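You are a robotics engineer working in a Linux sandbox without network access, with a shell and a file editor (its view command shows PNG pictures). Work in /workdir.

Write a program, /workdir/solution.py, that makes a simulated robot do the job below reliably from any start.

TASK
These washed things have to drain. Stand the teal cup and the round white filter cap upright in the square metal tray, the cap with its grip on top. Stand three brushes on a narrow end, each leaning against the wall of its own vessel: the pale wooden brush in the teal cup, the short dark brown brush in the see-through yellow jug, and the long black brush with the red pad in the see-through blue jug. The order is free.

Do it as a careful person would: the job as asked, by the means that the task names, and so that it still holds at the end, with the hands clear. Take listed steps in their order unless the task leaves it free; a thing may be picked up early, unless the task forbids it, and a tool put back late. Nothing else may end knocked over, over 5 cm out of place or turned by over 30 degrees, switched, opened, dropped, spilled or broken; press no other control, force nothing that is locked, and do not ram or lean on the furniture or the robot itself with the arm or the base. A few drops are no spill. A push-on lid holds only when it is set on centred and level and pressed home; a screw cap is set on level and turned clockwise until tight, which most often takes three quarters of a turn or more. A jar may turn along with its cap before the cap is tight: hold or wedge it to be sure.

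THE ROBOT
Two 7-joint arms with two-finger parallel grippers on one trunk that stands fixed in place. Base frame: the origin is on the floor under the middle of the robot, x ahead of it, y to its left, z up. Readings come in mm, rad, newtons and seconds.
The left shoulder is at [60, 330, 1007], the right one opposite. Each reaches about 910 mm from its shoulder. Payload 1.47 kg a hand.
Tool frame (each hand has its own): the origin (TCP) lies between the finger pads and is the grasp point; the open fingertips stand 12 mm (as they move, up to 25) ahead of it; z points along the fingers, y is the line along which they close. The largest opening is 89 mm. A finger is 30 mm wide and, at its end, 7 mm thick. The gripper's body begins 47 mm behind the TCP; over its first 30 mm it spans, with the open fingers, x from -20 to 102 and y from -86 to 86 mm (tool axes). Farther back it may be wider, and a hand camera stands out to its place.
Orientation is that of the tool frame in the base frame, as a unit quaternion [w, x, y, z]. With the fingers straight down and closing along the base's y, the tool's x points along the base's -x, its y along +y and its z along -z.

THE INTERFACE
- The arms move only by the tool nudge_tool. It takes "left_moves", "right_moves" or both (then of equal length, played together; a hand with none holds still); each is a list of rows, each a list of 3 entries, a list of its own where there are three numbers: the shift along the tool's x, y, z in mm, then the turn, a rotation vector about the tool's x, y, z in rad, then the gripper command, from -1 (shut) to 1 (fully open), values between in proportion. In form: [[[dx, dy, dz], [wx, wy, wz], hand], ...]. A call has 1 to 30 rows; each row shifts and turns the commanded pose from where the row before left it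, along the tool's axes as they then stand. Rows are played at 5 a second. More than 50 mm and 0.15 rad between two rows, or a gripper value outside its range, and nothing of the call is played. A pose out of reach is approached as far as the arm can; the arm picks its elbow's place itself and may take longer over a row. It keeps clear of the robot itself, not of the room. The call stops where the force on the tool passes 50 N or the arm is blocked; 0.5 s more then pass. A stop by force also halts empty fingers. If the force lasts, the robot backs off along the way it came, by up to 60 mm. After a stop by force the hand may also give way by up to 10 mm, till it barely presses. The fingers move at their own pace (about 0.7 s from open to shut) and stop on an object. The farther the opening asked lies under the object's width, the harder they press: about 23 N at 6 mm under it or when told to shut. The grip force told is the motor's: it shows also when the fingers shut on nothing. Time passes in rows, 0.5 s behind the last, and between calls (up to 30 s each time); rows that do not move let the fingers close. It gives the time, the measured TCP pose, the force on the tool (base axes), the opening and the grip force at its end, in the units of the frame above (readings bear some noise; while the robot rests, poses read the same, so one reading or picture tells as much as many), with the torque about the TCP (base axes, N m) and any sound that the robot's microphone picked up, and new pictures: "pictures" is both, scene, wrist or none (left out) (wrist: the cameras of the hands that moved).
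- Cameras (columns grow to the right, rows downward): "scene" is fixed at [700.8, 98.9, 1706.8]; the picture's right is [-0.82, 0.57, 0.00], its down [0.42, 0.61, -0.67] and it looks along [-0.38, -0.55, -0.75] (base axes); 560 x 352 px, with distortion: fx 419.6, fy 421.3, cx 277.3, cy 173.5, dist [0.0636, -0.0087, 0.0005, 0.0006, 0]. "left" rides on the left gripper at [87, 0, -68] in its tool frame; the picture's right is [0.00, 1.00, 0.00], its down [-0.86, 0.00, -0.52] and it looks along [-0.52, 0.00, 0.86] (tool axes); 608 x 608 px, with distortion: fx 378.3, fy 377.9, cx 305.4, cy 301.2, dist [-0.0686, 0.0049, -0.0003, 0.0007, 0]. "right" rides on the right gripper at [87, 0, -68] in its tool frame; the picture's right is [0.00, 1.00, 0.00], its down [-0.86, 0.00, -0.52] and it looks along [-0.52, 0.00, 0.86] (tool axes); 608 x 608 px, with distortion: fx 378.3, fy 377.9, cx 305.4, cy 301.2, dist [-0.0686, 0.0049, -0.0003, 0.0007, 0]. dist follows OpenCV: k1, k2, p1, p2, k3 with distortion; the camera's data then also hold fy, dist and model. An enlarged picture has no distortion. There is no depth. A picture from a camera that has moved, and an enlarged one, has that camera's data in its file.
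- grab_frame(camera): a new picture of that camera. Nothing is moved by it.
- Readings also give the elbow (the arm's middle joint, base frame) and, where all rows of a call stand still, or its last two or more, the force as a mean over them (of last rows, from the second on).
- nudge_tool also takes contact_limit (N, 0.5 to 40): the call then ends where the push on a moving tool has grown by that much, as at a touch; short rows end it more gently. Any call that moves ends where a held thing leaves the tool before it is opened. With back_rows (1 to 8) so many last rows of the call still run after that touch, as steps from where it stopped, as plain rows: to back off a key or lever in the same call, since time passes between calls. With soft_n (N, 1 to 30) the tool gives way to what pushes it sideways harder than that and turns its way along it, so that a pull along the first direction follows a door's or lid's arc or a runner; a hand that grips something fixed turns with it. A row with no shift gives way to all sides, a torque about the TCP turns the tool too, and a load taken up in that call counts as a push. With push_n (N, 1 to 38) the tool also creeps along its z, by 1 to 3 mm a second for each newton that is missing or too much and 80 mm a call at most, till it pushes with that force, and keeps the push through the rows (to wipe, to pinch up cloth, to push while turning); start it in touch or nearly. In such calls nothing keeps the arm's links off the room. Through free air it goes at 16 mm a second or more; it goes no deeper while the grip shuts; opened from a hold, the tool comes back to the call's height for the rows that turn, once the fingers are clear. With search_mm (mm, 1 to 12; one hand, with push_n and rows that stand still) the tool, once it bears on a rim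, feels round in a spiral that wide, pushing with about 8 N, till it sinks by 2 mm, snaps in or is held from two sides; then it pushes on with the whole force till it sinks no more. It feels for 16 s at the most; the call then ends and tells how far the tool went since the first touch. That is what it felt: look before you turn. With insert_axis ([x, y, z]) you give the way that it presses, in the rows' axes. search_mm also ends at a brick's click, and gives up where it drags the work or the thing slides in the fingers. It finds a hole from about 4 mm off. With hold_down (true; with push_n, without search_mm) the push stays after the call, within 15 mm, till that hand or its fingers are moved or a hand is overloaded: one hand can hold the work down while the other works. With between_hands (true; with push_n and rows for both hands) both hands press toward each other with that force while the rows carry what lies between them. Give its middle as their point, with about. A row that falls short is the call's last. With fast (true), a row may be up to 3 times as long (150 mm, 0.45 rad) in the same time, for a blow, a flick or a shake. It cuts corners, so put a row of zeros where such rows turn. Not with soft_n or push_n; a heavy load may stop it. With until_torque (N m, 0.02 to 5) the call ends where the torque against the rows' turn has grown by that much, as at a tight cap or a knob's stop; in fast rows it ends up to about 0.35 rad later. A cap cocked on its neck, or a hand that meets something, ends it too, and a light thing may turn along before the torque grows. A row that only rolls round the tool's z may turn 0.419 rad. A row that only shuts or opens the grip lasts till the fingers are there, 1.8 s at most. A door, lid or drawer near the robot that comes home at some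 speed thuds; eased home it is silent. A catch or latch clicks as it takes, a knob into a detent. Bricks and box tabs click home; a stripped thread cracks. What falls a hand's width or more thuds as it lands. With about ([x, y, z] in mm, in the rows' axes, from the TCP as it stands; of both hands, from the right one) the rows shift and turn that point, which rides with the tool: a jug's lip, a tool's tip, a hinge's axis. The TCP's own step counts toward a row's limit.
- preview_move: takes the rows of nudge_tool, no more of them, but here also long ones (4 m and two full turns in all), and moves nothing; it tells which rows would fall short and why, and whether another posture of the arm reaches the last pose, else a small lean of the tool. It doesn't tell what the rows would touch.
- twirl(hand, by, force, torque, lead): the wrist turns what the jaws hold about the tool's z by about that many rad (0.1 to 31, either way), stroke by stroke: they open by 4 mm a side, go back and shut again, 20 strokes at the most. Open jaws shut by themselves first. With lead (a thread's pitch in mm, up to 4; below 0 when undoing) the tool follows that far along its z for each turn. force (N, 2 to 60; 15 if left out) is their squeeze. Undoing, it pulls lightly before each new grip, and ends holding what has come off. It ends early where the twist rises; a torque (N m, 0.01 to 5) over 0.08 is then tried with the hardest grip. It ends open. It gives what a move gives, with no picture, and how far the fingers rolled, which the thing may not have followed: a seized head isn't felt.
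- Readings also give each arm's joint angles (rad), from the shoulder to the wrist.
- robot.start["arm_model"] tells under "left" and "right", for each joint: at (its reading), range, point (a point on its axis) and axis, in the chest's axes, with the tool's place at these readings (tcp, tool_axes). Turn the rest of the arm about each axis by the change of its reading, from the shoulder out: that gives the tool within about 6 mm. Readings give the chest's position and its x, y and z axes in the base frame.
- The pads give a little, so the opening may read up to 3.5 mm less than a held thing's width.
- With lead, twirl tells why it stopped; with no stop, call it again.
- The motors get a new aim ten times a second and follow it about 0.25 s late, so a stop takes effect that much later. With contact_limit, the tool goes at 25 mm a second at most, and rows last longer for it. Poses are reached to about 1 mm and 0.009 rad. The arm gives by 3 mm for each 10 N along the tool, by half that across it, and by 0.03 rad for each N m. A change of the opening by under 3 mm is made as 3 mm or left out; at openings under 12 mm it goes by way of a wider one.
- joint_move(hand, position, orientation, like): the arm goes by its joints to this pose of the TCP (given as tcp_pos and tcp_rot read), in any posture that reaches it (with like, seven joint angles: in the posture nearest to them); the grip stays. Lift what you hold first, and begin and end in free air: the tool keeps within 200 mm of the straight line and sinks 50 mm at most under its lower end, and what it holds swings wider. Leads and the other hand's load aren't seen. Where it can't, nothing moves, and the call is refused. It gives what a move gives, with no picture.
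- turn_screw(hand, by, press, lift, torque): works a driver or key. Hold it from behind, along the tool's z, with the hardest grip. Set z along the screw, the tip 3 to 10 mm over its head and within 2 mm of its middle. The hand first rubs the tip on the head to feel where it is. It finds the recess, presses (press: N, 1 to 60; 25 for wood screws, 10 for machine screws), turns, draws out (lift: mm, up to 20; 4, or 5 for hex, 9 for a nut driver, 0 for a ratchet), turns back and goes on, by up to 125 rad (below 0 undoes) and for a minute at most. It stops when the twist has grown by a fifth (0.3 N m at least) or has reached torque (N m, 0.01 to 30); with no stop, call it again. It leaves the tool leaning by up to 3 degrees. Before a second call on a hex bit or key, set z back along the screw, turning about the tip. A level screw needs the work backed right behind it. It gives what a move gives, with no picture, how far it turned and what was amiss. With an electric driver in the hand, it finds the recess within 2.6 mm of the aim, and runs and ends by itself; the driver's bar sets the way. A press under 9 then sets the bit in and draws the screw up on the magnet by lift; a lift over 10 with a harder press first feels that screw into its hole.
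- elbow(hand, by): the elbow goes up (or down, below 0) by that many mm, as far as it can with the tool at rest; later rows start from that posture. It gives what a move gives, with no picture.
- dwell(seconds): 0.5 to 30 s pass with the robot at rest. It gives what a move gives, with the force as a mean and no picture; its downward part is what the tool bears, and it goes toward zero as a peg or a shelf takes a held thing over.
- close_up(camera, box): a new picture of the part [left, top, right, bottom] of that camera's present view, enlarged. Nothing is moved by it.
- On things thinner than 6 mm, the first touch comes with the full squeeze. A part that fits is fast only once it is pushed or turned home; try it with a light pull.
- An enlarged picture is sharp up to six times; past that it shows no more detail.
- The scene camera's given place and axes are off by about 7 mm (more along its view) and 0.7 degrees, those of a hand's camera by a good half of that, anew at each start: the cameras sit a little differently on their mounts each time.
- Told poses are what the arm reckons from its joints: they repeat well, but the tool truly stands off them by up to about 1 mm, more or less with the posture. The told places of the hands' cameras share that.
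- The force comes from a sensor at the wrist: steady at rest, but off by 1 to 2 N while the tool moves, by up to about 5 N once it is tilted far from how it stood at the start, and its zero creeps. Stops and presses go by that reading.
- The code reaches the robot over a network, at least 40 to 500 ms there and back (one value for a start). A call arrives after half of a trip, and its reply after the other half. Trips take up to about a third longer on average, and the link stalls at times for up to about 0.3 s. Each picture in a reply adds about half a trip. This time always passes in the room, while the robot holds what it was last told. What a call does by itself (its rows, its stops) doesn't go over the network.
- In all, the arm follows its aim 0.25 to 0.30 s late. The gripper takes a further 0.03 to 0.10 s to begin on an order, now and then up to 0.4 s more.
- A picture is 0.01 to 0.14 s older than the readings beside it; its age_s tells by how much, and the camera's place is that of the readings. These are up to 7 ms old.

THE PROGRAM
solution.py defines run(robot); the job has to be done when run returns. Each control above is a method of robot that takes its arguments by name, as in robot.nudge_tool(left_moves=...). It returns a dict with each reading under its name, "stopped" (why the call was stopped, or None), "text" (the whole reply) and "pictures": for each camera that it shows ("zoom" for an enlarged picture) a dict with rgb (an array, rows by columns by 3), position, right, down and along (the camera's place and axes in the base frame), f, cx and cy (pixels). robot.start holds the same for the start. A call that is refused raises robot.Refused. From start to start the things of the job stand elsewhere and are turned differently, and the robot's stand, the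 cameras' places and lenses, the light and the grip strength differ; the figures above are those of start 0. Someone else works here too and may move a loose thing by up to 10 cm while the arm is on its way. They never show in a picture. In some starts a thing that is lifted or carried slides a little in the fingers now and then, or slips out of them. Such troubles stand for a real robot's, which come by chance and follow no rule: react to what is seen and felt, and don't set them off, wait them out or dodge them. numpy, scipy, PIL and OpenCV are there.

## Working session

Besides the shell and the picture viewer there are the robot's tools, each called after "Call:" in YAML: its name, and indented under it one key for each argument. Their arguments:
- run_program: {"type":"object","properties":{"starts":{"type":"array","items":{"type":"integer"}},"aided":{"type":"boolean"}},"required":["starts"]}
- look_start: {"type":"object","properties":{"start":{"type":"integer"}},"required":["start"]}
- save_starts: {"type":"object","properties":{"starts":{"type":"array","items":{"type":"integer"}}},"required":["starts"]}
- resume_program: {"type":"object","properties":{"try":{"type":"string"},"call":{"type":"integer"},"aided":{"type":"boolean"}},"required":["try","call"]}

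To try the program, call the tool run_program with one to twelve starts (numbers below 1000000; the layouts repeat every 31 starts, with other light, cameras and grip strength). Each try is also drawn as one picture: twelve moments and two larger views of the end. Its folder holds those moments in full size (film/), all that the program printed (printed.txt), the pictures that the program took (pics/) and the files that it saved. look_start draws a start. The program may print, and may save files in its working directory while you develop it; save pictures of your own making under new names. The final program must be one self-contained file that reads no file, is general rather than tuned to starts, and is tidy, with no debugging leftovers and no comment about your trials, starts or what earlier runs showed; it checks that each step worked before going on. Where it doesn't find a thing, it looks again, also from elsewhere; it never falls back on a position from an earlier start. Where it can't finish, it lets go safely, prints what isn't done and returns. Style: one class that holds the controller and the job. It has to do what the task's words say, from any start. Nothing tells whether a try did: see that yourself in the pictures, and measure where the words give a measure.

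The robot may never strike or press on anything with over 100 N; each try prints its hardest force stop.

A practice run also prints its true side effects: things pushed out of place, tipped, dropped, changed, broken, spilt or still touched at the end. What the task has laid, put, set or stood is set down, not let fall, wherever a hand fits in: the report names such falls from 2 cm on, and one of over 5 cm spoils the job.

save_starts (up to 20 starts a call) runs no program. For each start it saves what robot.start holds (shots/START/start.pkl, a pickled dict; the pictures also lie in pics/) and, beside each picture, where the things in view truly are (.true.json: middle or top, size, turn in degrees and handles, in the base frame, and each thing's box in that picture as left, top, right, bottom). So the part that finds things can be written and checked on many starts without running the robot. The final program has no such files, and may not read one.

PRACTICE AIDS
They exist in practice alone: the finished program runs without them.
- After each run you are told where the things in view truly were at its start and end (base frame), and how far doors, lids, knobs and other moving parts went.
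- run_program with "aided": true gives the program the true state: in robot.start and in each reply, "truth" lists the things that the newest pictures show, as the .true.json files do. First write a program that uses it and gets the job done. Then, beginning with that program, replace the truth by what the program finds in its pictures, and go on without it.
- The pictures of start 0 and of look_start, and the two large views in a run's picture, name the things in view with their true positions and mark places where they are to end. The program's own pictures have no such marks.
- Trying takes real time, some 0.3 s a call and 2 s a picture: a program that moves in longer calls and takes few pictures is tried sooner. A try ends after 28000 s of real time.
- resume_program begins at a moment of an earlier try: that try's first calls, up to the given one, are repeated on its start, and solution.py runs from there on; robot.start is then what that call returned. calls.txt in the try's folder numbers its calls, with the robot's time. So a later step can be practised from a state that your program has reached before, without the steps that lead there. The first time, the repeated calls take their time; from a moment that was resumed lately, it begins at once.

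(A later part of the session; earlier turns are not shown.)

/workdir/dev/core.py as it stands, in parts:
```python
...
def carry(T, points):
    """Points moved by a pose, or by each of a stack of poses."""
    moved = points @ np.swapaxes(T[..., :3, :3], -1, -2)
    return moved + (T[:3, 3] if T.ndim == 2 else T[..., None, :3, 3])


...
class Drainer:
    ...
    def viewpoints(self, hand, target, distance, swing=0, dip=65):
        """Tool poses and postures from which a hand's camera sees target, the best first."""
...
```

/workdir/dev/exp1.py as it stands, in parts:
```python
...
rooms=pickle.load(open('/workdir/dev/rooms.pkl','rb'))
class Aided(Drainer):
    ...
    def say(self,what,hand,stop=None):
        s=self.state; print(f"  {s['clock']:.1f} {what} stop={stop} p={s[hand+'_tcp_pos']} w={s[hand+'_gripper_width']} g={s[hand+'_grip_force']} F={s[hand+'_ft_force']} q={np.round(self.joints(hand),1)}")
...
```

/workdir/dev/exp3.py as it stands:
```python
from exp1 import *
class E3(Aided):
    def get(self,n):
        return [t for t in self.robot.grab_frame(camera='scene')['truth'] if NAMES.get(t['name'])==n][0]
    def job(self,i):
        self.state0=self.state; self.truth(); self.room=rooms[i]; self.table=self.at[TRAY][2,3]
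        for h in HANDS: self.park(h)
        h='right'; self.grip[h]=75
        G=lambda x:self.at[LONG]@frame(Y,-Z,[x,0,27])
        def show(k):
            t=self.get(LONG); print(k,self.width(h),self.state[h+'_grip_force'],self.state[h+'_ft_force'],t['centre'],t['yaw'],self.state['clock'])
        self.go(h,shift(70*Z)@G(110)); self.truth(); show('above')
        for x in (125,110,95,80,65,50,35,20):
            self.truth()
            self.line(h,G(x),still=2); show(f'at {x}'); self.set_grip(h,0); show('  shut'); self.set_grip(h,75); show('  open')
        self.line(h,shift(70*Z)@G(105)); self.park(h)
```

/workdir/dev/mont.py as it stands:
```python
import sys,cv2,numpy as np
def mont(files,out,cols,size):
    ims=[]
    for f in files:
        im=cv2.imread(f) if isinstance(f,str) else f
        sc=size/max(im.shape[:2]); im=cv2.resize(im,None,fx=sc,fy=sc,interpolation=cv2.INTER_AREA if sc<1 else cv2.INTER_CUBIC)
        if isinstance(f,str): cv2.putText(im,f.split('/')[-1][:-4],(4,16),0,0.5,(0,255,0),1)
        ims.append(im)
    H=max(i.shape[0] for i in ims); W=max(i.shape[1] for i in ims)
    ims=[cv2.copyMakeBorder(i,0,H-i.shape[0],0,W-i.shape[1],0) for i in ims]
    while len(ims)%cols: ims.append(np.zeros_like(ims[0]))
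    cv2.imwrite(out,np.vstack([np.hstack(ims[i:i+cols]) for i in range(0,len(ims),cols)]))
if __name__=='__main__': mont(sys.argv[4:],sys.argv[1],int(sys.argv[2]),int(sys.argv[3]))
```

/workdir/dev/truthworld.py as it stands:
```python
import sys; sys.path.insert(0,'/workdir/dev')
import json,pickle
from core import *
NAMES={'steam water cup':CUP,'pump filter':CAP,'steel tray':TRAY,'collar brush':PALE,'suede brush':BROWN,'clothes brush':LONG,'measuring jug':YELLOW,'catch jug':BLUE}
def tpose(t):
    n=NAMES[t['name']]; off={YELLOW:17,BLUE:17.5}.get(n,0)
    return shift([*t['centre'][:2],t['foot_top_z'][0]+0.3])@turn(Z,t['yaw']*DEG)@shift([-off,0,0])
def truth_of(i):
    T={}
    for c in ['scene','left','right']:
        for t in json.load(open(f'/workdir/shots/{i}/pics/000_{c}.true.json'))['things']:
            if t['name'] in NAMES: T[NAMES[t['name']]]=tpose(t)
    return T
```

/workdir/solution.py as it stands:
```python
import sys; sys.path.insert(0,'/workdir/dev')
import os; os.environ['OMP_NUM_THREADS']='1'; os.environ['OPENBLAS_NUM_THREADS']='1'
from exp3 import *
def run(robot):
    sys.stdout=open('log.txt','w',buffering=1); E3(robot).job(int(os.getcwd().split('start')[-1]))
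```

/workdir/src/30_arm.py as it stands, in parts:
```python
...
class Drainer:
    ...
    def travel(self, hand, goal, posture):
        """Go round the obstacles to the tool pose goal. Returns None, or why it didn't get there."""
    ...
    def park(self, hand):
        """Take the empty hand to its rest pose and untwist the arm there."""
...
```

```bash
cd /workdir; cat > dev/exp4.py <<'E'
from exp1 import *
class E4(Aided):
    def job(self,i):
        log=[]; c=self.state['pictures']['scene']
        def rec(o,cam):
            p=o['pictures']; log.append(dict(camera=cam,picture=p.get('zoom') or p[cam],state={k:v for k,v in self.state.items() if k not in('pictures','truth','arm_model')},truth=o.get('truth')))
        self.at=truth_of(i); self.room=rooms[i]; self.table=self.at[TRAY][2,3]
        for h in HANDS: self.park(h)
        rec(self.robot.grab_frame(camera='scene'),'scene')
        spots=[carry(self.room,np.array([-280,y,30.])) for y in (-150,100,350)]
        for t in spots:
            d=t-c['position']; z=d@c['along']; cx,cy=c['cx']+c['f']*(d@c['right'])/z, c['cy']+c['f']*(d@c['down'])/z; r=c['f']*190/z
            rec(self.robot.close_up(camera='scene',box=[int(max(0,cx-r*1.6)),int(max(0,cy-r)),int(min(560,cx+r*1.6)),int(min(352,cy+r))]),'scene')
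        for h in HANDS:
            for t,(swing,dip) in zip(spots,((25,55),(0,85),(-25,65))):
                if np.linalg.norm((t-self.arms[h].shoulder)[:2])<900:
                    v=self.viewpoints(h,t,420,swing,dip)
                    stop=self.travel(h,*v[0]); self.say('look',h,stop); print('     planned',np.round(v[0][1],1))
                    rec(self.robot.grab_frame(camera=h),h)
            self.park(h); self.say('parked',h)
        pickle.dump(log,open('survey.pkl','wb'))
E
sed -i 's/exp3/exp4/; s/E3/E4/' solution.py
```

```text
(no output)
```

Call:
run_program:
  starts: [0,1,5,10,12,15,18,22,24,27]
  aided: true

```text
start 0: the program ran to its end; ended at 26 s after 16 calls; force stops 0; side effects: none; picture: runs/011_start0/film.png
truly, at the start (base frame, mm): clothes brush middle [395.0, -367.0, 910.0], turned 47.0 degrees; catch jug middle [616.0, -510.0, 957.0], turned -43.0 degrees; suede brush middle [535.0, -386.0, 921.0], turned 155.0 degrees; measuring jug middle [651.0, -322.0, 950.0], turned -103.0 degrees; steam water cup middle [466.0, -451.0, 933.0], turned -43.0 degrees; steel tray middle [431.0, -665.0, 922.0], turned -43.0 degrees; pump filter middle [287.0, -603.0, 919.0], turned 142.0 degrees; collar brush middle [218.0, -519.0, 921.0], turned 13.0 degrees
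truly, at the end (base frame, mm): clothes brush middle [395.0, -367.0, 910.0], turned 47.0 degrees; catch jug middle [616.0, -510.0, 957.0], turned -43.0 degrees; suede brush middle [535.0, -386.0, 921.0], turned 155.0 degrees; measuring jug middle [651.0, -322.0, 950.0], turned -103.0 degrees; steam water cup middle [466.0, -451.0, 933.0], turned -43.0 degrees; steel tray middle [431.0, -665.0, 922.0], turned -43.0 degrees; pump filter middle [287.0, -603.0, 919.0], turned 142.0 degrees; collar brush middle [218.0, -519.0, 921.0], turned 13.0 degrees
truly, parts that move: water distiller switch turns from -7 (shut) to 7 (open) degrees: -7 at the start, -7 to -7 on the way, -7 at the end; water distiller head turns from 0 (shut) to 100 (open) degrees: -0 at the start, -0 to -0 on the way, -0 at the end; detergent pump slides from 0 (shut) to 18 (open) mm: -0 at the start, -0 to -0 on the way, -0 at the end; dial turns from 0 (shut) to 355 (open) degrees: 0 at the start, 0 to 0 on the way, 0 at the end; softener pump slides from 0 (shut) to 18 (open) mm: -0 at the start, -0 to -0 on the way, -0 at the end; oxy bleach pump slides from 0 (shut) to 18 (open) mm: -0 at the start, -0 to -0 on the way, -0 at the end

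start 1: the program ran to its end; ended at 39 s after 20 calls; force stops 0; side effects: none; picture: runs/011_start1/film.png
truly, at the start (base frame, mm): clothes brush middle [524.0, -113.0, 901.0], turned 87.0 degrees; catch jug middle [798.0, -104.0, 948.0], turned -105.0 degrees; suede brush middle [603.0, 23.0, 912.0], turned -100.0 degrees; measuring jug middle [727.0, 83.0, 941.0], turned 30.0 degrees; steam water cup middle [633.0, -132.0, 924.0], turned -3.0 degrees; steel tray middle [743.0, -319.0, 913.0], turned -3.0 degrees; pump filter middle [531.0, -355.0, 910.0], turned 74.0 degrees; collar brush middle [544.0, -287.0, 912.0], turned -3.0 degrees
truly, at the end (base frame, mm): clothes brush middle [524.0, -113.0, 901.0], turned 87.0 degrees; catch jug middle [798.0, -104.0, 948.0], turned -105.0 degrees; suede brush middle [603.0, 23.0, 912.0], turned -100.0 degrees; measuring jug middle [727.0, 83.0, 941.0], turned 30.0 degrees; steam water cup middle [633.0, -132.0, 924.0], turned -3.0 degrees; steel tray middle [743.0, -319.0, 913.0], turned -3.0 degrees; pump filter middle [531.0, -355.0, 910.0], turned 74.0 degrees; collar brush middle [544.0, -287.0, 912.0], turned -3.0 degrees
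truly, parts that move: detergent pump slides from 0 (shut) to 18 (open) mm: -0 at the start, -0 to -0 on the way, -0 at the end; softener pump slides from 0 (shut) to 18 (open) mm: -0 at the start, -0 to -0 on the way, -0 at the end; water distiller head turns from 0 (shut) to 100 (open) degrees: -0 at the start, -0 to -0 on the way, -0 at the end; water distiller switch turns from -7 (shut) to 7 (open) degrees: -7 at the start, -7 to -7 on the way, -7 at the end; oxy bleach pump slides from 0 (shut) to 18 (open) mm: -0 at the start, -0 to -0 on the way, -0 at the end; dial turns from 0 (shut) to 355 (open) degrees: 0 at the start, 0 to 0 on the way, 0 at the end

start 5: the program ran to its end; ended at 30 s after 18 calls; force stops 0; side effects: none; picture: runs/011_start5/film.png
truly, at the start (base frame, mm): clothes brush middle [611.0, -3.0, 912.0], turned 97.0 degrees; catch jug middle [883.0, 85.0, 959.0], turned -104.0 degrees; suede brush middle [675.0, 104.0, 922.0], turned 78.0 degrees; measuring jug middle [720.0, 273.0, 951.0], turned -58.0 degrees; steam water cup middle [722.0, -2.0, 934.0], turned 7.0 degrees; steel tray middle [862.0, -221.0, 924.0], turned 1.0 degrees; pump filter middle [652.0, -247.0, 920.0], turned -175.0 degrees; collar brush middle [661.0, -170.0, 922.0], turned 7.0 degrees
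truly, at the end (base frame, mm): clothes brush middle [611.0, -3.0, 912.0], turned 97.0 degrees; catch jug middle [883.0, 85.0, 959.0], turned -104.0 degrees; suede brush middle [675.0, 104.0, 922.0], turned 78.0 degrees; measuring jug middle [720.0, 273.0, 951.0], turned -58.0 degrees; steam water cup middle [722.0, -2.0, 934.0], turned 7.0 degrees; steel tray middle [862.0, -221.0, 924.0], turned 1.0 degrees; pump filter middle [652.0, -247.0, 920.0], turned -175.0 degrees; collar brush middle [661.0, -170.0, 922.0], turned 7.0 degrees; denim patch middle [423.0, -598.0, 903.0], its own corners [[366.0, -681.0, 902.0], [501.0, -654.0, 904.0], [478.0, -519.0, 903.0], [344.0, -546.0, 904.0]], 100% lying open; label printer word dial middle [206.0, -638.0, 935.0], turned to 0.0 degrees (shut 0.0, open 180.0)
truly, parts that move: dial turns from 0 (shut) to 355 (open) degrees: 0 at the start, 0 to 0 on the way, 0 at the end; softener pump slides from 0 (shut) to 18 (open) mm: -0 at the start, -0 to -0 on the way, -0 at the end; oxy bleach pump slides from 0 (shut) to 18 (open) mm: -0 at the start, -0 to -0 on the way, -0 at the end; detergent pump slides from 0 (shut) to 18 (open) mm: -0 at the start, -0 to -0 on the way, -0 at the end; water distiller switch turns from -7 (shut) to 7 (open) degrees: -7 at the start, -7 to -7 on the way, -7 at the end; water distiller head turns from 0 (shut) to 100 (open) degrees: -0 at the start, -0 to -0 on the way, -0 at the end; label printer word dial turns from 0 (shut) to 180 (open) degrees: 0 at the start, 0 to 0 on the way, 0 at the end

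start 10: the program ran to its end; ended at 26 s after 16 calls; force stops 0; side effects: none; picture: runs/011_start10/film.png
truly, at the start (base frame, mm): clothes brush middle [370.0, -447.0, 904.0], turned 46.0 degrees; catch jug middle [616.0, -561.0, 951.0], turned -145.0 degrees; suede brush middle [554.0, -411.0, 914.0], turned 155.0 degrees; measuring jug middle [671.0, -358.0, 943.0], turned -60.0 degrees; steam water cup middle [441.0, -532.0, 926.0], turned -44.0 degrees; steel tray middle [403.0, -745.0, 916.0], turned -44.0 degrees; pump filter middle [165.0, -612.0, 912.0], turned -31.0 degrees; collar brush middle [272.0, -592.0, 914.0], turned -44.0 degrees
truly, at the end (base frame, mm): clothes brush middle [370.0, -447.0, 904.0], turned 46.0 degrees; catch jug middle [616.0, -561.0, 951.0], turned -145.0 degrees; suede brush middle [554.0, -411.0, 914.0], turned 155.0 degrees; measuring jug middle [671.0, -358.0, 943.0], turned -60.0 degrees; steam water cup middle [441.0, -532.0, 926.0], turned -44.0 degrees; steel tray middle [403.0, -745.0, 916.0], turned -44.0 degrees; pump filter middle [165.0, -612.0, 912.0], turned -31.0 degrees; collar brush middle [272.0, -592.0, 914.0], turned -44.0 degrees
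truly, parts that move: water distiller switch turns from -7 (shut) to 7 (open) degrees: -7 at the start, -7 to -7 on the way, -7 at the end; water distiller head turns from 0 (shut) to 100 (open) degrees: -0 at the start, -0 to -0 on the way, -0 at the end; dial turns from 0 (shut) to 355 (open) degrees: 0 at the start, 0 to 0 on the way, 0 at the end; softener pump slides from 0 (shut) to 18 (open) mm: -0 at the start, -0 to -0 on the way, -0 at the end; detergent pump slides from 0 (shut) to 18 (open) mm: -0 at the start, -0 to -0 on the way, -0 at the end; oxy bleach pump slides from 0 (shut) to 18 (open) mm: -0 at the start, -0 to -0 on the way, -0 at the end

start 12: the program ran to its end; ended at 33 s after 18 calls; force stops 0; side effects: none; picture: runs/011_start12/film.png
truly, at the start (base frame, mm): clothes brush middle [603.0, -13.0, 917.0], turned 96.0 degrees; catch jug middle [870.0, 73.0, 964.0], turned -167.0 degrees; suede brush middle [707.0, 104.0, 927.0], turned -118.0 degrees; measuring jug middle [785.0, 251.0, 956.0], turned -141.0 degrees; steam water cup middle [713.0, -13.0, 939.0], turned 6.0 degrees; steel tray middle [854.0, -226.0, 929.0], turned -160.0 degrees; pump filter middle [651.0, -265.0, 925.0], turned 178.0 degrees; collar brush middle [621.0, -182.0, 927.0], turned -4.0 degrees
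truly, at the end (base frame, mm): clothes brush middle [603.0, -13.0, 917.0], turned 96.0 degrees; catch jug middle [870.0, 73.0, 964.0], turned -167.0 degrees; suede brush middle [707.0, 104.0, 927.0], turned -118.0 degrees; measuring jug middle [785.0, 251.0, 956.0], turned -141.0 degrees; steam water cup middle [713.0, -13.0, 939.0], turned 6.0 degrees; steel tray middle [854.0, -226.0, 929.0], turned -160.0 degrees; pump filter middle [651.0, -265.0, 925.0], turned 178.0 degrees; collar brush middle [621.0, -182.0, 927.0], turned -4.0 degrees; denim patch middle [410.0, -607.0, 908.0], its own corners [[352.0, -690.0, 907.0], [487.0, -663.0, 909.0], [465.0, -528.0, 908.0], [331.0, -554.0, 909.0]], 100% lying open
truly, parts that move: dial turns from 0 (shut) to 355 (open) degrees: 0 at the start, 0 to 0 on the way, 0 at the end; detergent pump slides from 0 (shut) to 18 (open) mm: -0 at the start, -0 to -0 on the way, -0 at the end; softener pump slides from 0 (shut) to 18 (open) mm: -0 at the start, -0 to -0 on the way, -0 at the end; water distiller switch turns from -7 (shut) to 7 (open) degrees: -7 at the start, -7 to -7 on the way, -7 at the end; water distiller head turns from 0 (shut) to 100 (open) degrees: -0 at the start, -0 to -0 on the way, -0 at the end; oxy bleach pump slides from 0 (shut) to 18 (open) mm: -0 at the start, -0 to -0 on the way, -0 at the end

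start 15: the program ran to its end; ended at 22 s after 13 calls; force stops 0; side effects: none; picture: runs/011_start15/film.png
truly, at the start (base frame, mm): clothes brush middle [409.0, 412.0, 914.0], turned 141.0 degrees; catch jug middle [530.0, 636.0, 961.0], turned 149.0 degrees; suede brush middle [367.0, 595.0, 924.0], turned 8.0 degrees; measuring jug middle [289.0, 782.0, 953.0], turned 176.0 degrees; steam water cup middle [488.0, 489.0, 936.0], turned 51.0 degrees; steel tray middle [730.0, 421.0, 926.0], turned 145.0 degrees; pump filter middle [601.0, 239.0, 922.0], turned 30.0 degrees; collar brush middle [561.0, 326.0, 924.0], turned 51.0 degrees
truly, at the end (base frame, mm): clothes brush middle [409.0, 412.0, 914.0], turned 141.0 degrees; catch jug middle [530.0, 636.0, 961.0], turned 149.0 degrees; suede brush middle [367.0, 595.0, 924.0], turned 8.0 degrees; measuring jug middle [289.0, 782.0, 953.0], turned 176.0 degrees; steam water cup middle [488.0, 489.0, 936.0], turned 51.0 degrees; steel tray middle [730.0, 421.0, 926.0], turned 145.0 degrees; pump filter middle [601.0, 239.0, 922.0], turned 30.0 degrees; collar brush middle [561.0, 326.0, 924.0], turned 51.0 degrees; label printer middle [570.0, -456.0, 953.0], turned -129.0 degrees
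truly, parts that move: label printer print button slides from 0 (shut) to 2 (open) mm: -0 at the start, -0 to -0 on the way, -0 at the end; label printer tape lid turns from 0 (shut) to 100 (open) degrees: -0 at the start, -0 to -0 on the way, -0 at the end; label printer word dial turns from 0 (shut) to 180 (open) degrees: 0 at the start, 0 to 0 on the way, 0 at the end; label printer switch turns from -7 (shut) to 7 (open) degrees: -7 at the start, -7 to -7 on the way, -7 at the end; dial turns from 0 (shut) to 355 (open) degrees: 0 at the start, 0 to 0 on the way, 0 at the end; oxy bleach pump slides from 0 (shut) to 18 (open) mm: -0 at the start, -0 to -0 on the way, -0 at the end; softener pump slides from 0 (shut) to 18 (open) mm: -0 at the start, -0 to -0 on the way, -0 at the end; detergent pump slides from 0 (shut) to 18 (open) mm: -0 at the start, -0 to -0 on the way, -0 at the end

start 18: the program ran to its end; ended at 28 s after 16 calls; force stops 0; side effects: none; picture: runs/011_start18/film.png
truly, at the start (base frame, mm): clothes brush middle [391.0, 339.0, 914.0], turned 134.0 degrees; catch jug middle [532.0, 603.0, 961.0], turned 147.0 degrees; suede brush middle [371.0, 507.0, 924.0], turned 15.0 degrees; measuring jug middle [318.0, 676.0, 953.0], turned -18.0 degrees; steam water cup middle [478.0, 406.0, 936.0], turned 44.0 degrees; steel tray middle [690.0, 361.0, 926.0], turned 44.0 degrees; pump filter middle [533.0, 145.0, 922.0], turned 123.0 degrees; collar brush middle [573.0, 236.0, 924.0], turned 144.0 degrees
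truly, at the end (base frame, mm): clothes brush middle [391.0, 339.0, 914.0], turned 134.0 degrees; catch jug middle [532.0, 603.0, 961.0], turned 147.0 degrees; suede brush middle [371.0, 507.0, 924.0], turned 15.0 degrees; measuring jug middle [318.0, 676.0, 953.0], turned -18.0 degrees; steam water cup middle [478.0, 406.0, 936.0], turned 44.0 degrees; steel tray middle [690.0, 361.0, 926.0], turned 44.0 degrees; pump filter middle [533.0, 145.0, 922.0], turned 123.0 degrees; collar brush middle [573.0, 236.0, 924.0], turned 144.0 degrees; label printer tape lid middle [482.0, -516.0, 1007.0], turned to -0.0 degrees (shut 0.0, open 100.0); label printer word dial middle [454.0, -413.0, 937.0], turned to 0.0 degrees (shut 0.0, open 180.0); label printer print button middle [404.0, -544.0, 981.0], slid to -0.0 (shut 0.0, open 2.0); label printer middle [449.0, -543.0, 953.0], turned -136.0 degrees
truly, parts that move: dial turns from 0 (shut) to 355 (open) degrees: 0 at the start, 0 to 0 on the way, 0 at the end; softener pump slides from 0 (shut) to 18 (open) mm: -0 at the start, -0 to -0 on the way, -0 at the end; oxy bleach pump slides from 0 (shut) to 18 (open) mm: -0 at the start, -0 to -0 on the way, -0 at the end; top rag chest drawer slides from 0 (shut) to 475 (open) mm: 0 at the start, 0 to 0 on the way, 0 at the end; detergent pump slides from 0 (shut) to 18 (open) mm: -0 at the start, -0 to -0 on the way, -0 at the end; water distiller switch turns from -7 (shut) to 7 (open) degrees: -7 at the start, -7 to -7 on the way, -7 at the end; water distiller head turns from 0 (shut) to 100 (open) degrees: -0 at the start, -0 to -0 on the way, -0 at the end; label printer tape lid turns from 0 (shut) to 100 (open) degrees: -0 at the start, -0 to -0 on the way,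 -0 at the end

start 22: the program ran to its end; ended at 32 s after 20 calls; force stops 0; side effects: none; picture: runs/011_start22/film.png
truly, at the start (base frame, mm): clothes brush middle [509.0, -90.0, 913.0], turned 88.0 degrees; catch jug middle [785.0, -20.0, 960.0], turned 125.0 degrees; suede brush middle [618.0, 46.0, 923.0], turned -49.0 degrees; measuring jug middle [697.0, 203.0, 952.0], turned -39.0 degrees; steam water cup middle [618.0, -106.0, 935.0], turned -2.0 degrees; steel tray middle [733.0, -290.0, 925.0], turned -2.0 degrees; pump filter middle [568.0, -352.0, 921.0], turned -139.0 degrees; collar brush middle [534.0, -264.0, 923.0], turned -2.0 degrees
truly, at the end (base frame, mm): clothes brush middle [509.0, -90.0, 913.0], turned 88.0 degrees; catch jug middle [785.0, -20.0, 960.0], turned 125.0 degrees; suede brush middle [618.0, 46.0, 923.0], turned -49.0 degrees; measuring jug middle [697.0, 203.0, 952.0], turned -39.0 degrees; steam water cup middle [618.0, -106.0, 935.0], turned -2.0 degrees; steel tray middle [733.0, -290.0, 925.0], turned -2.0 degrees; pump filter middle [568.0, -352.0, 921.0], turned -139.0 degrees; collar brush middle [534.0, -264.0, 923.0], turned -2.0 degrees
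truly, parts that move: dial turns from 0 (shut) to 355 (open) degrees: 0 at the start, 0 to 0 on the way, 0 at the end; detergent pump slides from 0 (shut) to 18 (open) mm: -0 at the start, -0 to -0 on the way, -0 at the end; softener pump slides from 0 (shut) to 18 (open) mm: -0 at the start, -0 to -0 on the way, -0 at the end; water distiller switch turns from -7 (shut) to 7 (open) degrees: -7 at the start, -7 to -7 on the way, -7 at the end; oxy bleach pump slides from 0 (shut) to 18 (open) mm: -0 at the start, -0 to -0 on the way, -0 at the end

start 24: the program ran to its end; ended at 36 s after 18 calls; force stops 0; side effects: none; picture: runs/011_start24/film.png
truly, at the start (base frame, mm): clothes brush middle [442.0, -355.0, 904.0], turned 52.0 degrees; catch jug middle [675.0, -478.0, 951.0], turned -38.0 degrees; suede brush middle [573.0, -343.0, 914.0], turned -73.0 degrees; measuring jug middle [791.0, -218.0, 943.0], turned -38.0 degrees; steam water cup middle [521.0, -433.0, 926.0], turned -38.0 degrees; steel tray middle [481.0, -686.0, 916.0], turned 47.0 degrees; pump filter middle [343.0, -599.0, 912.0], turned -161.0 degrees; collar brush middle [359.0, -510.0, 914.0], turned -38.0 degrees
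truly, at the end (base frame, mm): clothes brush middle [442.0, -355.0, 904.0], turned 52.0 degrees; catch jug middle [675.0, -478.0, 951.0], turned -38.0 degrees; suede brush middle [573.0, -343.0, 914.0], turned -73.0 degrees; measuring jug middle [791.0, -218.0, 943.0], turned -38.0 degrees; steam water cup middle [521.0, -433.0, 926.0], turned -38.0 degrees; steel tray middle [481.0, -686.0, 916.0], turned 47.0 degrees; pump filter middle [343.0, -599.0, 912.0], turned -161.0 degrees; collar brush middle [359.0, -510.0, 914.0], turned -38.0 degrees
truly, parts that move: detergent pump slides from 0 (shut) to 18 (open) mm: -0 at the start, -0 to -0 on the way, -0 at the end; softener pump slides from 0 (shut) to 18 (open) mm: -0 at the start, -0 to -0 on the way, -0 at the end; water distiller switch turns from -7 (shut) to 7 (open) degrees: -7 at the start, -7 to -7 on the way, -7 at the end; water distiller head turns from 0 (shut) to 100 (open) degrees: -0 at the start, -0 to -0 on the way, -0 at the end; dial turns from 0 (shut) to 355 (open) degrees: 0 at the start, 0 to 0 on the way, 0 at the end; oxy bleach pump slides from 0 (shut) to 18 (open) mm: -0 at the start, -0 to -0 on the way, -0 at the end

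start 27: the program ran to its end; ended at 37 s after 20 calls; force stops 0; side effects: none; picture: runs/011_start27/film.png
truly, at the start (base frame, mm): clothes brush middle [573.0, -39.0, 913.0], turned 94.0 degrees; catch jug middle [838.0, 15.0, 960.0], turned -57.0 degrees; suede brush middle [647.0, 91.0, 924.0], turned 90.0 degrees; measuring jug middle [721.0, 296.0, 953.0], turned -66.0 degrees; steam water cup middle [684.0, -43.0, 936.0], turned 4.0 degrees; steel tray middle [799.0, -223.0, 925.0], turned 95.0 degrees; pump filter middle [633.0, -297.0, 922.0], turned 4.0 degrees; collar brush middle [616.0, -208.0, 924.0], turned 4.0 degrees
truly, at the end (base frame, mm): clothes brush middle [573.0, -39.0, 913.0], turned 94.0 degrees; catch jug middle [838.0, 15.0, 960.0], turned -57.0 degrees; suede brush middle [647.0, 91.0, 924.0], turned 90.0 degrees; measuring jug middle [721.0, 296.0, 953.0], turned -66.0 degrees; steam water cup middle [684.0, -43.0, 936.0], turned 4.0 degrees; steel tray middle [799.0, -223.0, 925.0], turned 95.0 degrees; pump filter middle [633.0, -297.0, 922.0], turned 4.0 degrees; collar brush middle [616.0, -208.0, 924.0], turned 4.0 degrees; denim patch middle [358.0, -625.0, 904.0], its own corners [[298.0, -705.0, 904.0], [434.0, -684.0, 905.0], [417.0, -548.0, 904.0], [282.0, -569.0, 906.0]], 100% lying open
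truly, parts that move: dial turns from 0 (shut) to 355 (open) degrees: 0 at the start, 0 to 0 on the way, 0 at the end; detergent pump slides from 0 (shut) to 18 (open) mm: -0 at the start, -0 to -0 on the way, -0 at the end; softener pump slides from 0 (shut) to 18 (open) mm: -0 at the start, -0 to -0 on the way, -0 at the end; water distiller switch turns from -7 (shut) to 7 (open) degrees: -7 at the start, -7 to -7 on the way, -7 at the end; oxy bleach pump slides from 0 (shut) to 18 (open) mm: -0 at the start, -0 to -0 on the way, -0 at the end
```

```bash
cd /workdir; for r in runs/01[1-9]* runs/020*; do echo $r; grep -v "stop=None" $r/log.txt | grep stop | cut -c1-150; done; cat runs/011*/log.txt | cut -c1-170
```

```text
runs/011_start0
runs/011_start1
runs/011_start10
runs/011_start12
runs/011_start15
runs/011_start18
runs/011_start22
runs/011_start24
runs/011_start27
runs/011_start5
runs/020*
  11.2 look stop=None p=[619.1, -129.8, 1199.5] w=88.8 g=0.0 F=[-0.2, -0.6, -0.9] q=[ 0.4  0.4  0.2  1.3  0.7  0.7 -1. ]
     planned [ 0.6  0.4 -0.   1.3  0.8  0.8 -1. ]
  13.5 parked stop=None p=[329.8, 330.8, 1230.5] w=88.8 g=0.1 F=[-0.3, 0.4, -0.4] q=[-0.  -0.5  0.   1.7  0.   1.9 -0. ]
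  17.7 look stop=None p=[103.5, -551.8, 1237.2] w=88.8 g=0.1 F=[0.3, -0.7, -0.5] q=[-0.6 -1.7 -0.5  2.5 -0.1  1.2 -0.5]
     planned [-2.5 -0.9 -0.1  2.4  1.1  2.1 -1.7]
  20.8 look stop=None p=[446.0, -454.7, 1243.1] w=88.8 g=0.1 F=[0.4, -0.7, -0.6] q=[-0.4 -0.6  0.   2.1  0.1  1.1 -0. ]
     planned [-0.3 -0.6  0.   2.1  0.   1.1  0. ]
  23.2 look stop=None p=[517.3, -226.9, 1201.1] w=88.8 g=0.1 F=[0.0, -0.6, -0.1] q=[-0.5 -0.7  0.7  2.3 -0.1  0.6  0.7]
     planned [ 0.5 -0.5 -0.   2.2 -0.9  0.9  1.2]
  25.6 parked stop=None p=[329.6, -329.5, 1230.4] w=88.8 g=0.0 F=[0.1, -0.8, 0.1] q=[-0.  -0.5  0.   1.7  0.   1.9  0. ]
  14.7 look stop=None p=[451.4, -203.6, 1155.9] w=88.7 g=0.1 F=[0.4, 0.2, -0.3] q=[ 0.3  0.2  0.9  1.8 -1.4  0.8  1.6]
     planned [ 1.1  0.1 -0.   1.8 -1.3  0.7  1.6]
  18.1 look stop=None p=[614.1, 1.3, 1233.3] w=88.7 g=0.2 F=[0.2, 0.2, -0.1] q=[-0.3  0.3  1.   1.3 -0.3  1.   0.2]
     planned [ 0.5  0.2 -0.   1.3 -0.   1.   0. ]
  21.8 look stop=None p=[552.4, 314.4, 1191.7] w=88.7 g=0.0 F=[0.2, 0.0, 0.0] q=[-0.7 -0.5  0.4  2.2  1.1  1.  -1.4]
     planned [-0.2 -0.4  0.   2.2  0.9  0.8 -1.3]
  24.9 parked stop=None p=[329.9, 329.9, 1221.3] w=88.7 g=0.1 F=[0.1, 0.5, 0.3] q=[-0.  -0.5  0.   1.8  0.   1.9  0. ]
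  28.9 look stop=None p=[463.5, -385.9, 1157.9] w=88.7 g=0.0 F=[-0.3, 0.2, -0.1] q=[ 0.3 -0.9 -0.5  2.6  0.7  0.6 -1.2]
     planned [-0.5 -0.7  0.   2.5  1.2  1.  -1.6]
  32.8 look stop=None p=[611.1, -60.0, 1234.5] w=88.7 g=0.0 F=[-0.2, 0.2, -0.1] q=[ 0.3  0.1  0.2  1.5 -0.   1.   0. ]
     planned [ 0.5  0.  -0.   1.5  0.   1.  -0. ]
  36.0 look stop=None p=[528.9, 171.9, 1193.0] w=88.7 g=0.1 F=[-0.4, 0.1, -0.3] q=[ 0.7  0.2  0.3  1.5 -0.9  0.8  1.2]
     planned [ 0.9  0.2  0.   1.5 -0.9  0.7  1.1]
  39.0 parked stop=None p=[330.1, -329.7, 1221.3] w=88.7 g=0.1 F=[0.1, 0.1, -0.1] q=[ 0.  -0.5  0.   1.8 -0.   1.9  0. ]
  11.7 look stop=None p=[599.7, -185.1, 1191.3] w=88.7 g=0.1 F=[-1.1, -0.8, -1.2] q=[ 0.5  0.4  0.3  1.2  0.6  0.7 -0.9]
     planned [ 0.7  0.4 -0.   1.2  0.8  0.8 -1. ]
  14.0 parked stop=None p=[329.2, 330.4, 1222.9] w=88.7 g=0.1 F=[0.4, 0.0, 0.3] q=[-0.  -0.5  0.   1.8  0.   1.9 -0. ]
  18.2 look stop=None p=[79.8, -569.0, 1229.5] w=88.7 g=0.1 F=[0.0, 0.0, 0.0] q=[-0.7 -1.7 -0.6  2.5 -0.2  1.1 -0.5]
     planned [-2.5 -0.9 -0.1  2.4  1.1  2.  -1.7]
  21.4 look stop=None p=[412.9, -501.3, 1237.7] w=88.7 g=0.0 F=[0.2, 0.3, -0.1] q=[-0.5 -0.7  0.   2.1  0.   1.1 -0. ]
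     planned [-0.5 -0.7 -0.   2.1 -0.   1.1  0. ]
  23.9 look stop=None p=[493.2, -271.2, 1194.6] w=88.7 g=0.0 F=[-0.1, 0.2, 0.0] q=[-0.5 -0.8  0.6  2.4 -0.1  0.6  0.7]
     planned [ 0.4 -0.6 -0.   2.3 -0.9  0.9  1.3]
  26.3 parked stop=None p=[329.7, -330.3, 1223.0] w=88.7 g=0.0 F=[0.1, 0.0, 0.0] q=[ 0.  -0.5  0.   1.8  0.   1.9 -0. ]
  13.7 look stop=None p=[541.9, -149.3, 1171.5] w=88.8 g=0.1 F=[0.0, 0.4, 0.1] q=[ 0.3  0.2  0.7  1.7 -1.4  0.8  1.5]
     planned [ 0.9  0.2 -0.   1.7 -1.2  0.7  1.5]
  17.0 look stop=None p=[665.4, 79.8, 1248.7] w=88.8 g=0.1 F=[0.5, -0.1, 0.0] q=[-0.2  0.3  0.8  1.2 -0.3  1.1  0.2]
     planned [ 0.4  0.2 -0.   1.2 -0.   1.1  0. ]
  20.4 look stop=None p=[553.4, 380.6, 1206.1] w=88.8 g=0.0 F=[0.8, 0.1, -0.2] q=[-0.7 -0.4  0.3  2.1  1.1  1.  -1.3]
     planned [-0.3 -0.4  0.   2.1  0.9  0.9 -1.2]
  23.2 parked stop=None p=[330.1, 329.8, 1236.4] w=88.8 g=0.0 F=[-0.1, 0.1, -0.1] q=[ 0.  -0.5 -0.   1.7  0.   1.9  0. ]
  27.1 look stop=None p=[578.6, -320.5, 1174.2] w=88.8 g=0.0 F=[-0.5, 0.7, 0.0] q=[ 0.4 -0.4 -0.5  2.2  1.1  0.6 -1.5]
     planned [-0.2 -0.4  0.   2.2  1.3  0.8 -1.6]
  30.5 look stop=None p=[624.2, -4.3, 1233.0] w=88.8 g=0.1 F=[0.2, 0.0, -0.4] q=[ 0.4  0.1  0.1  1.6 -0.   0.7  0. ]
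     planned [ 0.5  0.1  0.   1.6  0.   0.7 -0. ]
  33.2 parked stop=None p=[328.9, -330.2, 1236.5] w=88.8 g=0.1 F=[0.0, -0.5, 0.0] q=[ 0.  -0.5 -0.   1.7  0.   1.9  0. ]
  12.8 look stop=None p=[510.3, 270.5, 1170.1] w=88.8 g=0.1 F=[-0.1, 0.1, -0.5] q=[-0.3 -0.7  0.5  2.4 -0.8  0.6  1.3]
     planned [ 0.5 -0.6 -0.   2.4 -1.2  0.9  1.6]
  16.0 look stop=None p=[437.0, 500.7, 1245.2] w=88.8 g=0.0 F=[0.1, 0.1, -0.2] q=[-0.  -0.6 -0.2  2.  -0.3  1.1  0.2]
     planned [-0.4 -0.6  0.   2.  -0.   1.1  0. ]
  19.6 look stop=None p=[155.3, 593.3, 1204.3] w=88.8 g=0.0 F=[0.0, 0.2, -0.5] q=[-0.4 -1.6 -0.5  2.5 -0.5  1.1 -0.2]
     planned [-1.9 -1.  -0.   2.5  0.9  1.5 -1.4]
  22.3 parked stop=None p=[330.1, 329.4, 1233.4] w=88.8 g=0.1 F=[-0.1, 0.3, -0.1] q=[-0.  -0.5  0.   1.7  0.   1.9 -0. ]
  22.3 parked stop=None p=[329.9, -330.0, 1233.5] w=88.8 g=0.1 F=[0.0, 0.0, 0.1] q=[ 0.  -0.5 -0.   1.7 -0.   1.9  0. ]
  11.2 look stop=None p=[459.5, 225.7, 1169.9] w=88.7 g=0.1 F=[0.1, -0.1, 0.0] q=[-0.2 -0.9  0.5  2.6 -0.6  0.6  1.2]
     planned [ 0.7 -0.7 -0.   2.5 -1.2  1.   1.6]
  13.8 look stop=None p=[415.2, 462.3, 1245.7] w=88.7 g=0.1 F=[0.3, 0.1, 0.1] q=[ 0.  -0.7 -0.2  2.1 -0.3  1.1  0.2]
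     planned [-0.4 -0.7  0.   2.1 -0.   1.1  0. ]
  16.9 look stop=None p=[153.1, 579.3, 1203.5] w=88.7 g=0.1 F=[0.0, -0.3, 0.1] q=[-0.3 -1.6 -0.5  2.5 -0.5  1.2 -0.1]
     planned [-2.  -1.1 -0.1  2.5  0.9  1.6 -1.4]
  19.9 parked stop=None p=[329.6, 329.8, 1233.0] w=88.7 g=0.1 F=[0.2, 0.0, 0.1] q=[ 0.  -0.5 -0.   1.7 -0.   1.9  0. ]
  24.1 look stop=None p=[588.8, 107.2, 1170.8] w=88.7 g=0.1 F=[-0.8, -0.5, 0.3] q=[ 0.4  0.2  0.1  1.7  1.2  0.7 -1.5]
     planned [ 0.6  0.2  0.   1.7  1.2  0.7 -1.5]
  28.4 parked stop=None p=[330.3, -331.0, 1234.3] w=88.7 g=0.0 F=[0.0, -0.2, 0.2] q=[-0.  -0.5  0.   1.7  0.   1.9 -0. ]
  12.5 look stop=None p=[446.2, -231.9, 1168.5] w=88.8 g=0.1 F=[0.0, -0.2, 0.1] q=[ 0.4  0.2  0.8  1.7 -1.4  0.8  1.6]
     planned [ 1.1  0.2 -0.   1.7 -1.3  0.7  1.5]
  15.1 look stop=None p=[591.0, -28.2, 1245.0] w=88.8 g=0.0 F=[0.0, 0.0, 0.1] q=[-0.2  0.3  1.   1.3 -0.3  1.1  0.2]
     planned [0.6 0.2 0.  1.3 0.  1.  0. ]
  18.2 look stop=None p=[519.6, 291.0, 1202.8] w=88.8 g=0.0 F=[0.1, -0.3, 0.0] q=[-0.5 -0.5  0.2  2.2  1.1  1.  -1.3]
     planned [-0.2 -0.5  0.   2.2  0.9  0.9 -1.2]
  20.5 parked stop=None p=[329.4, 330.2, 1232.2] w=88.8 g=0.0 F=[-0.4, 0.1, 0.1] q=[-0.  -0.5  0.   1.7  0.   1.9  0. ]
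  24.3 look stop=None p=[449.8, -410.6, 1169.3] w=88.8 g=0.2 F=[0.9, 0.9, 1.2] q=[ 0.2 -0.9 -0.5  2.6  0.6  0.6 -1.2]
     planned [-0.6 -0.7  0.   2.5  1.2  1.1 -1.6]
  27.3 look stop=None p=[586.6, -92.1, 1244.2] w=88.8 g=0.0 F=[0.5, 0.7, 0.9] q=[ 0.2 -0.1  0.2  1.6  0.   1.  -0. ]
     planned [ 0.4 -0.1 -0.   1.6 -0.   1.   0. ]
  29.9 look stop=None p=[489.2, 137.6, 1202.4] w=88.8 g=0.0 F=[0.5, 0.6, 1.4] q=[ 0.4  0.   0.5  1.7 -0.9  0.8  1.2]
     planned [ 1.   0.   0.   1.7 -0.9  0.8  1.1]
  32.2 parked stop=None p=[329.9, -330.6, 1232.3] w=88.8 g=0.0 F=[0.2, 0.6, -0.1] q=[ 0.  -0.5 -0.   1.7  0.   1.9  0. ]
  14.7 look stop=None p=[489.2, -303.9, 1219.9] w=88.8 g=0.2 F=[1.0, 0.1, 0.8] q=[ 0.7  0.6  0.4  0.9 -0.3  0.9  0.1]
     planned [ 1.   0.6 -0.   0.9 -0.   0.9  0. ]
  18.1 look stop=None p=[633.3, -49.1, 1193.8] w=88.8 g=0.0 F=[0.7, 0.0, 1.0] q=[-0.2  0.3  0.9  1.5  0.5  0.6 -0.9]
     planned [ 0.5  0.2 -0.   1.5  0.9  0.7 -1.1]
  21.4 parked stop=None p=[329.8, 330.7, 1222.9] w=88.8 g=0.0 F=[0.8, -0.4, 0.3] q=[-0.  -0.5  0.   1.8  0.   1.9 -0. ]
  25.6 look stop=None p=[151.2, -543.4, 1229.8] w=88.8 g=0.1 F=[0.1, 0.5, 0.5] q=[-0.5 -1.6 -0.6  2.5 -0.   1.2 -0.6]
     planned [-2.2 -0.9 -0.1  2.4  1.1  2.1 -1.7]
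  29.6 look stop=None p=[492.0, -392.9, 1237.0] w=88.8 g=0.0 F=[-0.1, 0.1, 0.1] q=[-0.3 -0.5  0.1  2.   0.1  1.  -0.1]
     planned [-0.1 -0.5 -0.   2.   0.   1.  -0. ]
  32.8 look stop=None p=[541.1, -160.6, 1195.0] w=88.8 g=0.0 F=[-0.1, 0.4, 0.1] q=[-0.5 -0.6  0.8  2.2 -0.2  0.6  0.8]
     planned [ 0.5 -0.4 -0.   2.1 -0.9  0.8  1.2]
  36.0 parked stop=None p=[329.9, -330.0, 1223.6] w=88.8 g=0.2 F=[-0.1, 0.0, -0.2] q=[-0.  -0.5  0.   1.8  0.   1.9  0. ]
  14.0 look stop=None p=[522.9, -199.8, 1170.0] w=88.8 g=0.0 F=[-0.9, 0.2, 0.4] q=[ 0.4  0.3  0.7  1.6 -1.4  0.8  1.5]
     planned [ 1.   0.2 -0.   1.6 -1.2  0.7  1.5]
  17.1 look stop=None p=[644.9, 18.8, 1245.3] w=88.8 g=0.0 F=[-0.4, 0.1, 0.1] q=[-0.2  0.4  0.9  1.2 -0.4  1.1  0.2]
     planned [ 0.5  0.3 -0.   1.2 -0.   1.1 -0. ]
  20.6 look stop=None p=[541.5, 330.2, 1203.4] w=88.8 g=0.2 F=[-0.7, 0.1, 0.3] q=[-0.7 -0.5  0.3  2.2  1.1  1.  -1.3]
     planned [-0.2 -0.5  0.   2.2  0.9  0.9 -1.2]
  23.4 parked stop=None p=[330.1, 330.6, 1233.6] w=88.8 g=0.0 F=[-0.1, 0.1, -0.2] q=[-0.  -0.5  0.   1.7  0.   1.9 -0. ]
  27.3 look stop=None p=[539.9, -372.3, 1170.9] w=88.8 g=0.1 F=[0.8, 0.3, 0.2] q=[ 0.3 -0.6 -0.5  2.4  0.9  0.5 -1.4]
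     planned [-0.4 -0.5  0.   2.3  1.3  0.8 -1.6]
  30.8 look stop=None p=[643.5, -41.3, 1246.1] w=88.8 g=0.1 F=[0.3, -0.4, 0.1] q=[ 0.5  0.2  0.   1.2 -0.   1.1  0. ]
     planned [ 0.5  0.2  0.   1.2 -0.   1.1  0. ]
  33.8 look stop=None p=[520.7, 186.9, 1205.1] w=88.8 g=0.0 F=[0.6, -0.1, 0.7] q=[ 0.9  0.2  0.   1.5 -0.8  0.8  1.1]
     planned [ 1.   0.2  0.   1.5 -0.8  0.8  1.1]
  36.6 parked stop=None p=[329.4, -330.3, 1233.3] w=88.8 g=0.0 F=[-0.4, 0.0, 0.1] q=[ 0.  -0.5 -0.   1.7 -0.   1.9  0. ]
  12.3 look stop=None p=[580.2, -155.5, 1169.4] w=88.8 g=0.1 F=[0.7, -1.2, 0.5] q=[ 0.4  0.3  0.6  1.5 -1.4  0.8  1.5]
     planned [ 0.9  0.3 -0.   1.6 -1.2  0.7  1.5]
  15.2 look stop=None p=[700.5, 77.8, 1243.7] w=88.8 g=0.1 F=[0.4, -0.8, 0.3] q=[-0.1  0.5  0.8  1.  -0.5  1.2  0.2]
     planned [ 0.4  0.4 -0.   1.  -0.   1.1  0. ]
  18.2 look stop=None p=[583.2, 380.5, 1201.7] w=88.8 g=0.1 F=[0.4, -1.0, 0.5] q=[-1.  -0.4  0.6  2.   1.2  1.  -1.3]
     planned [-0.3 -0.3 -0.   2.1  0.9  0.8 -1.2]
  20.7 parked stop=None p=[329.7, 330.5, 1232.0] w=88.8 g=0.0 F=[-0.2, 0.0, 0.2] q=[-0.  -0.5  0.   1.7  0.   1.9 -0. ]
  24.6 look stop=None p=[615.4, -317.8, 1166.6] w=88.8 g=0.1 F=[-1.1, 0.2, -0.5] q=[ 0.3 -0.3 -0.4  2.1  1.2  0.6 -1.5]
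     planned [-0.2 -0.2  0.   2.1  1.3  0.7 -1.6]
  27.5 look stop=None p=[657.4, -3.6, 1228.3] w=88.8 g=0.0 F=[-0.9, 0.2, -0.3] q=[ 0.6  0.2 -0.1  1.5  0.   0.7 -0. ]
     planned [ 0.5  0.2  0.   1.4  0.   0.7 -0. ]
  30.0 parked stop=None p=[329.5, -330.1, 1231.4] w=88.8 g=0.0 F=[0.0, 0.3, 0.2] q=[ 0.  -0.5 -0.   1.7  0.   1.9  0. ]grep: runs/020*/log.txt: No such file or directory
```

```bash
cd /workdir; python - <<'E'
import pickle,sys; sys.path.insert(0,'dev')
from mont import mont
ims=[]
for i in (1,22,10):
    L=pickle.load(open(f'runs/011_start{i}/survey.pkl','rb'))
    ims+=[l['picture']['rgb'][:,:,::-1] for l in L[-4:]]
mont(ims,'viz/a.png',4,400)
E
```

```text
(no output)
```

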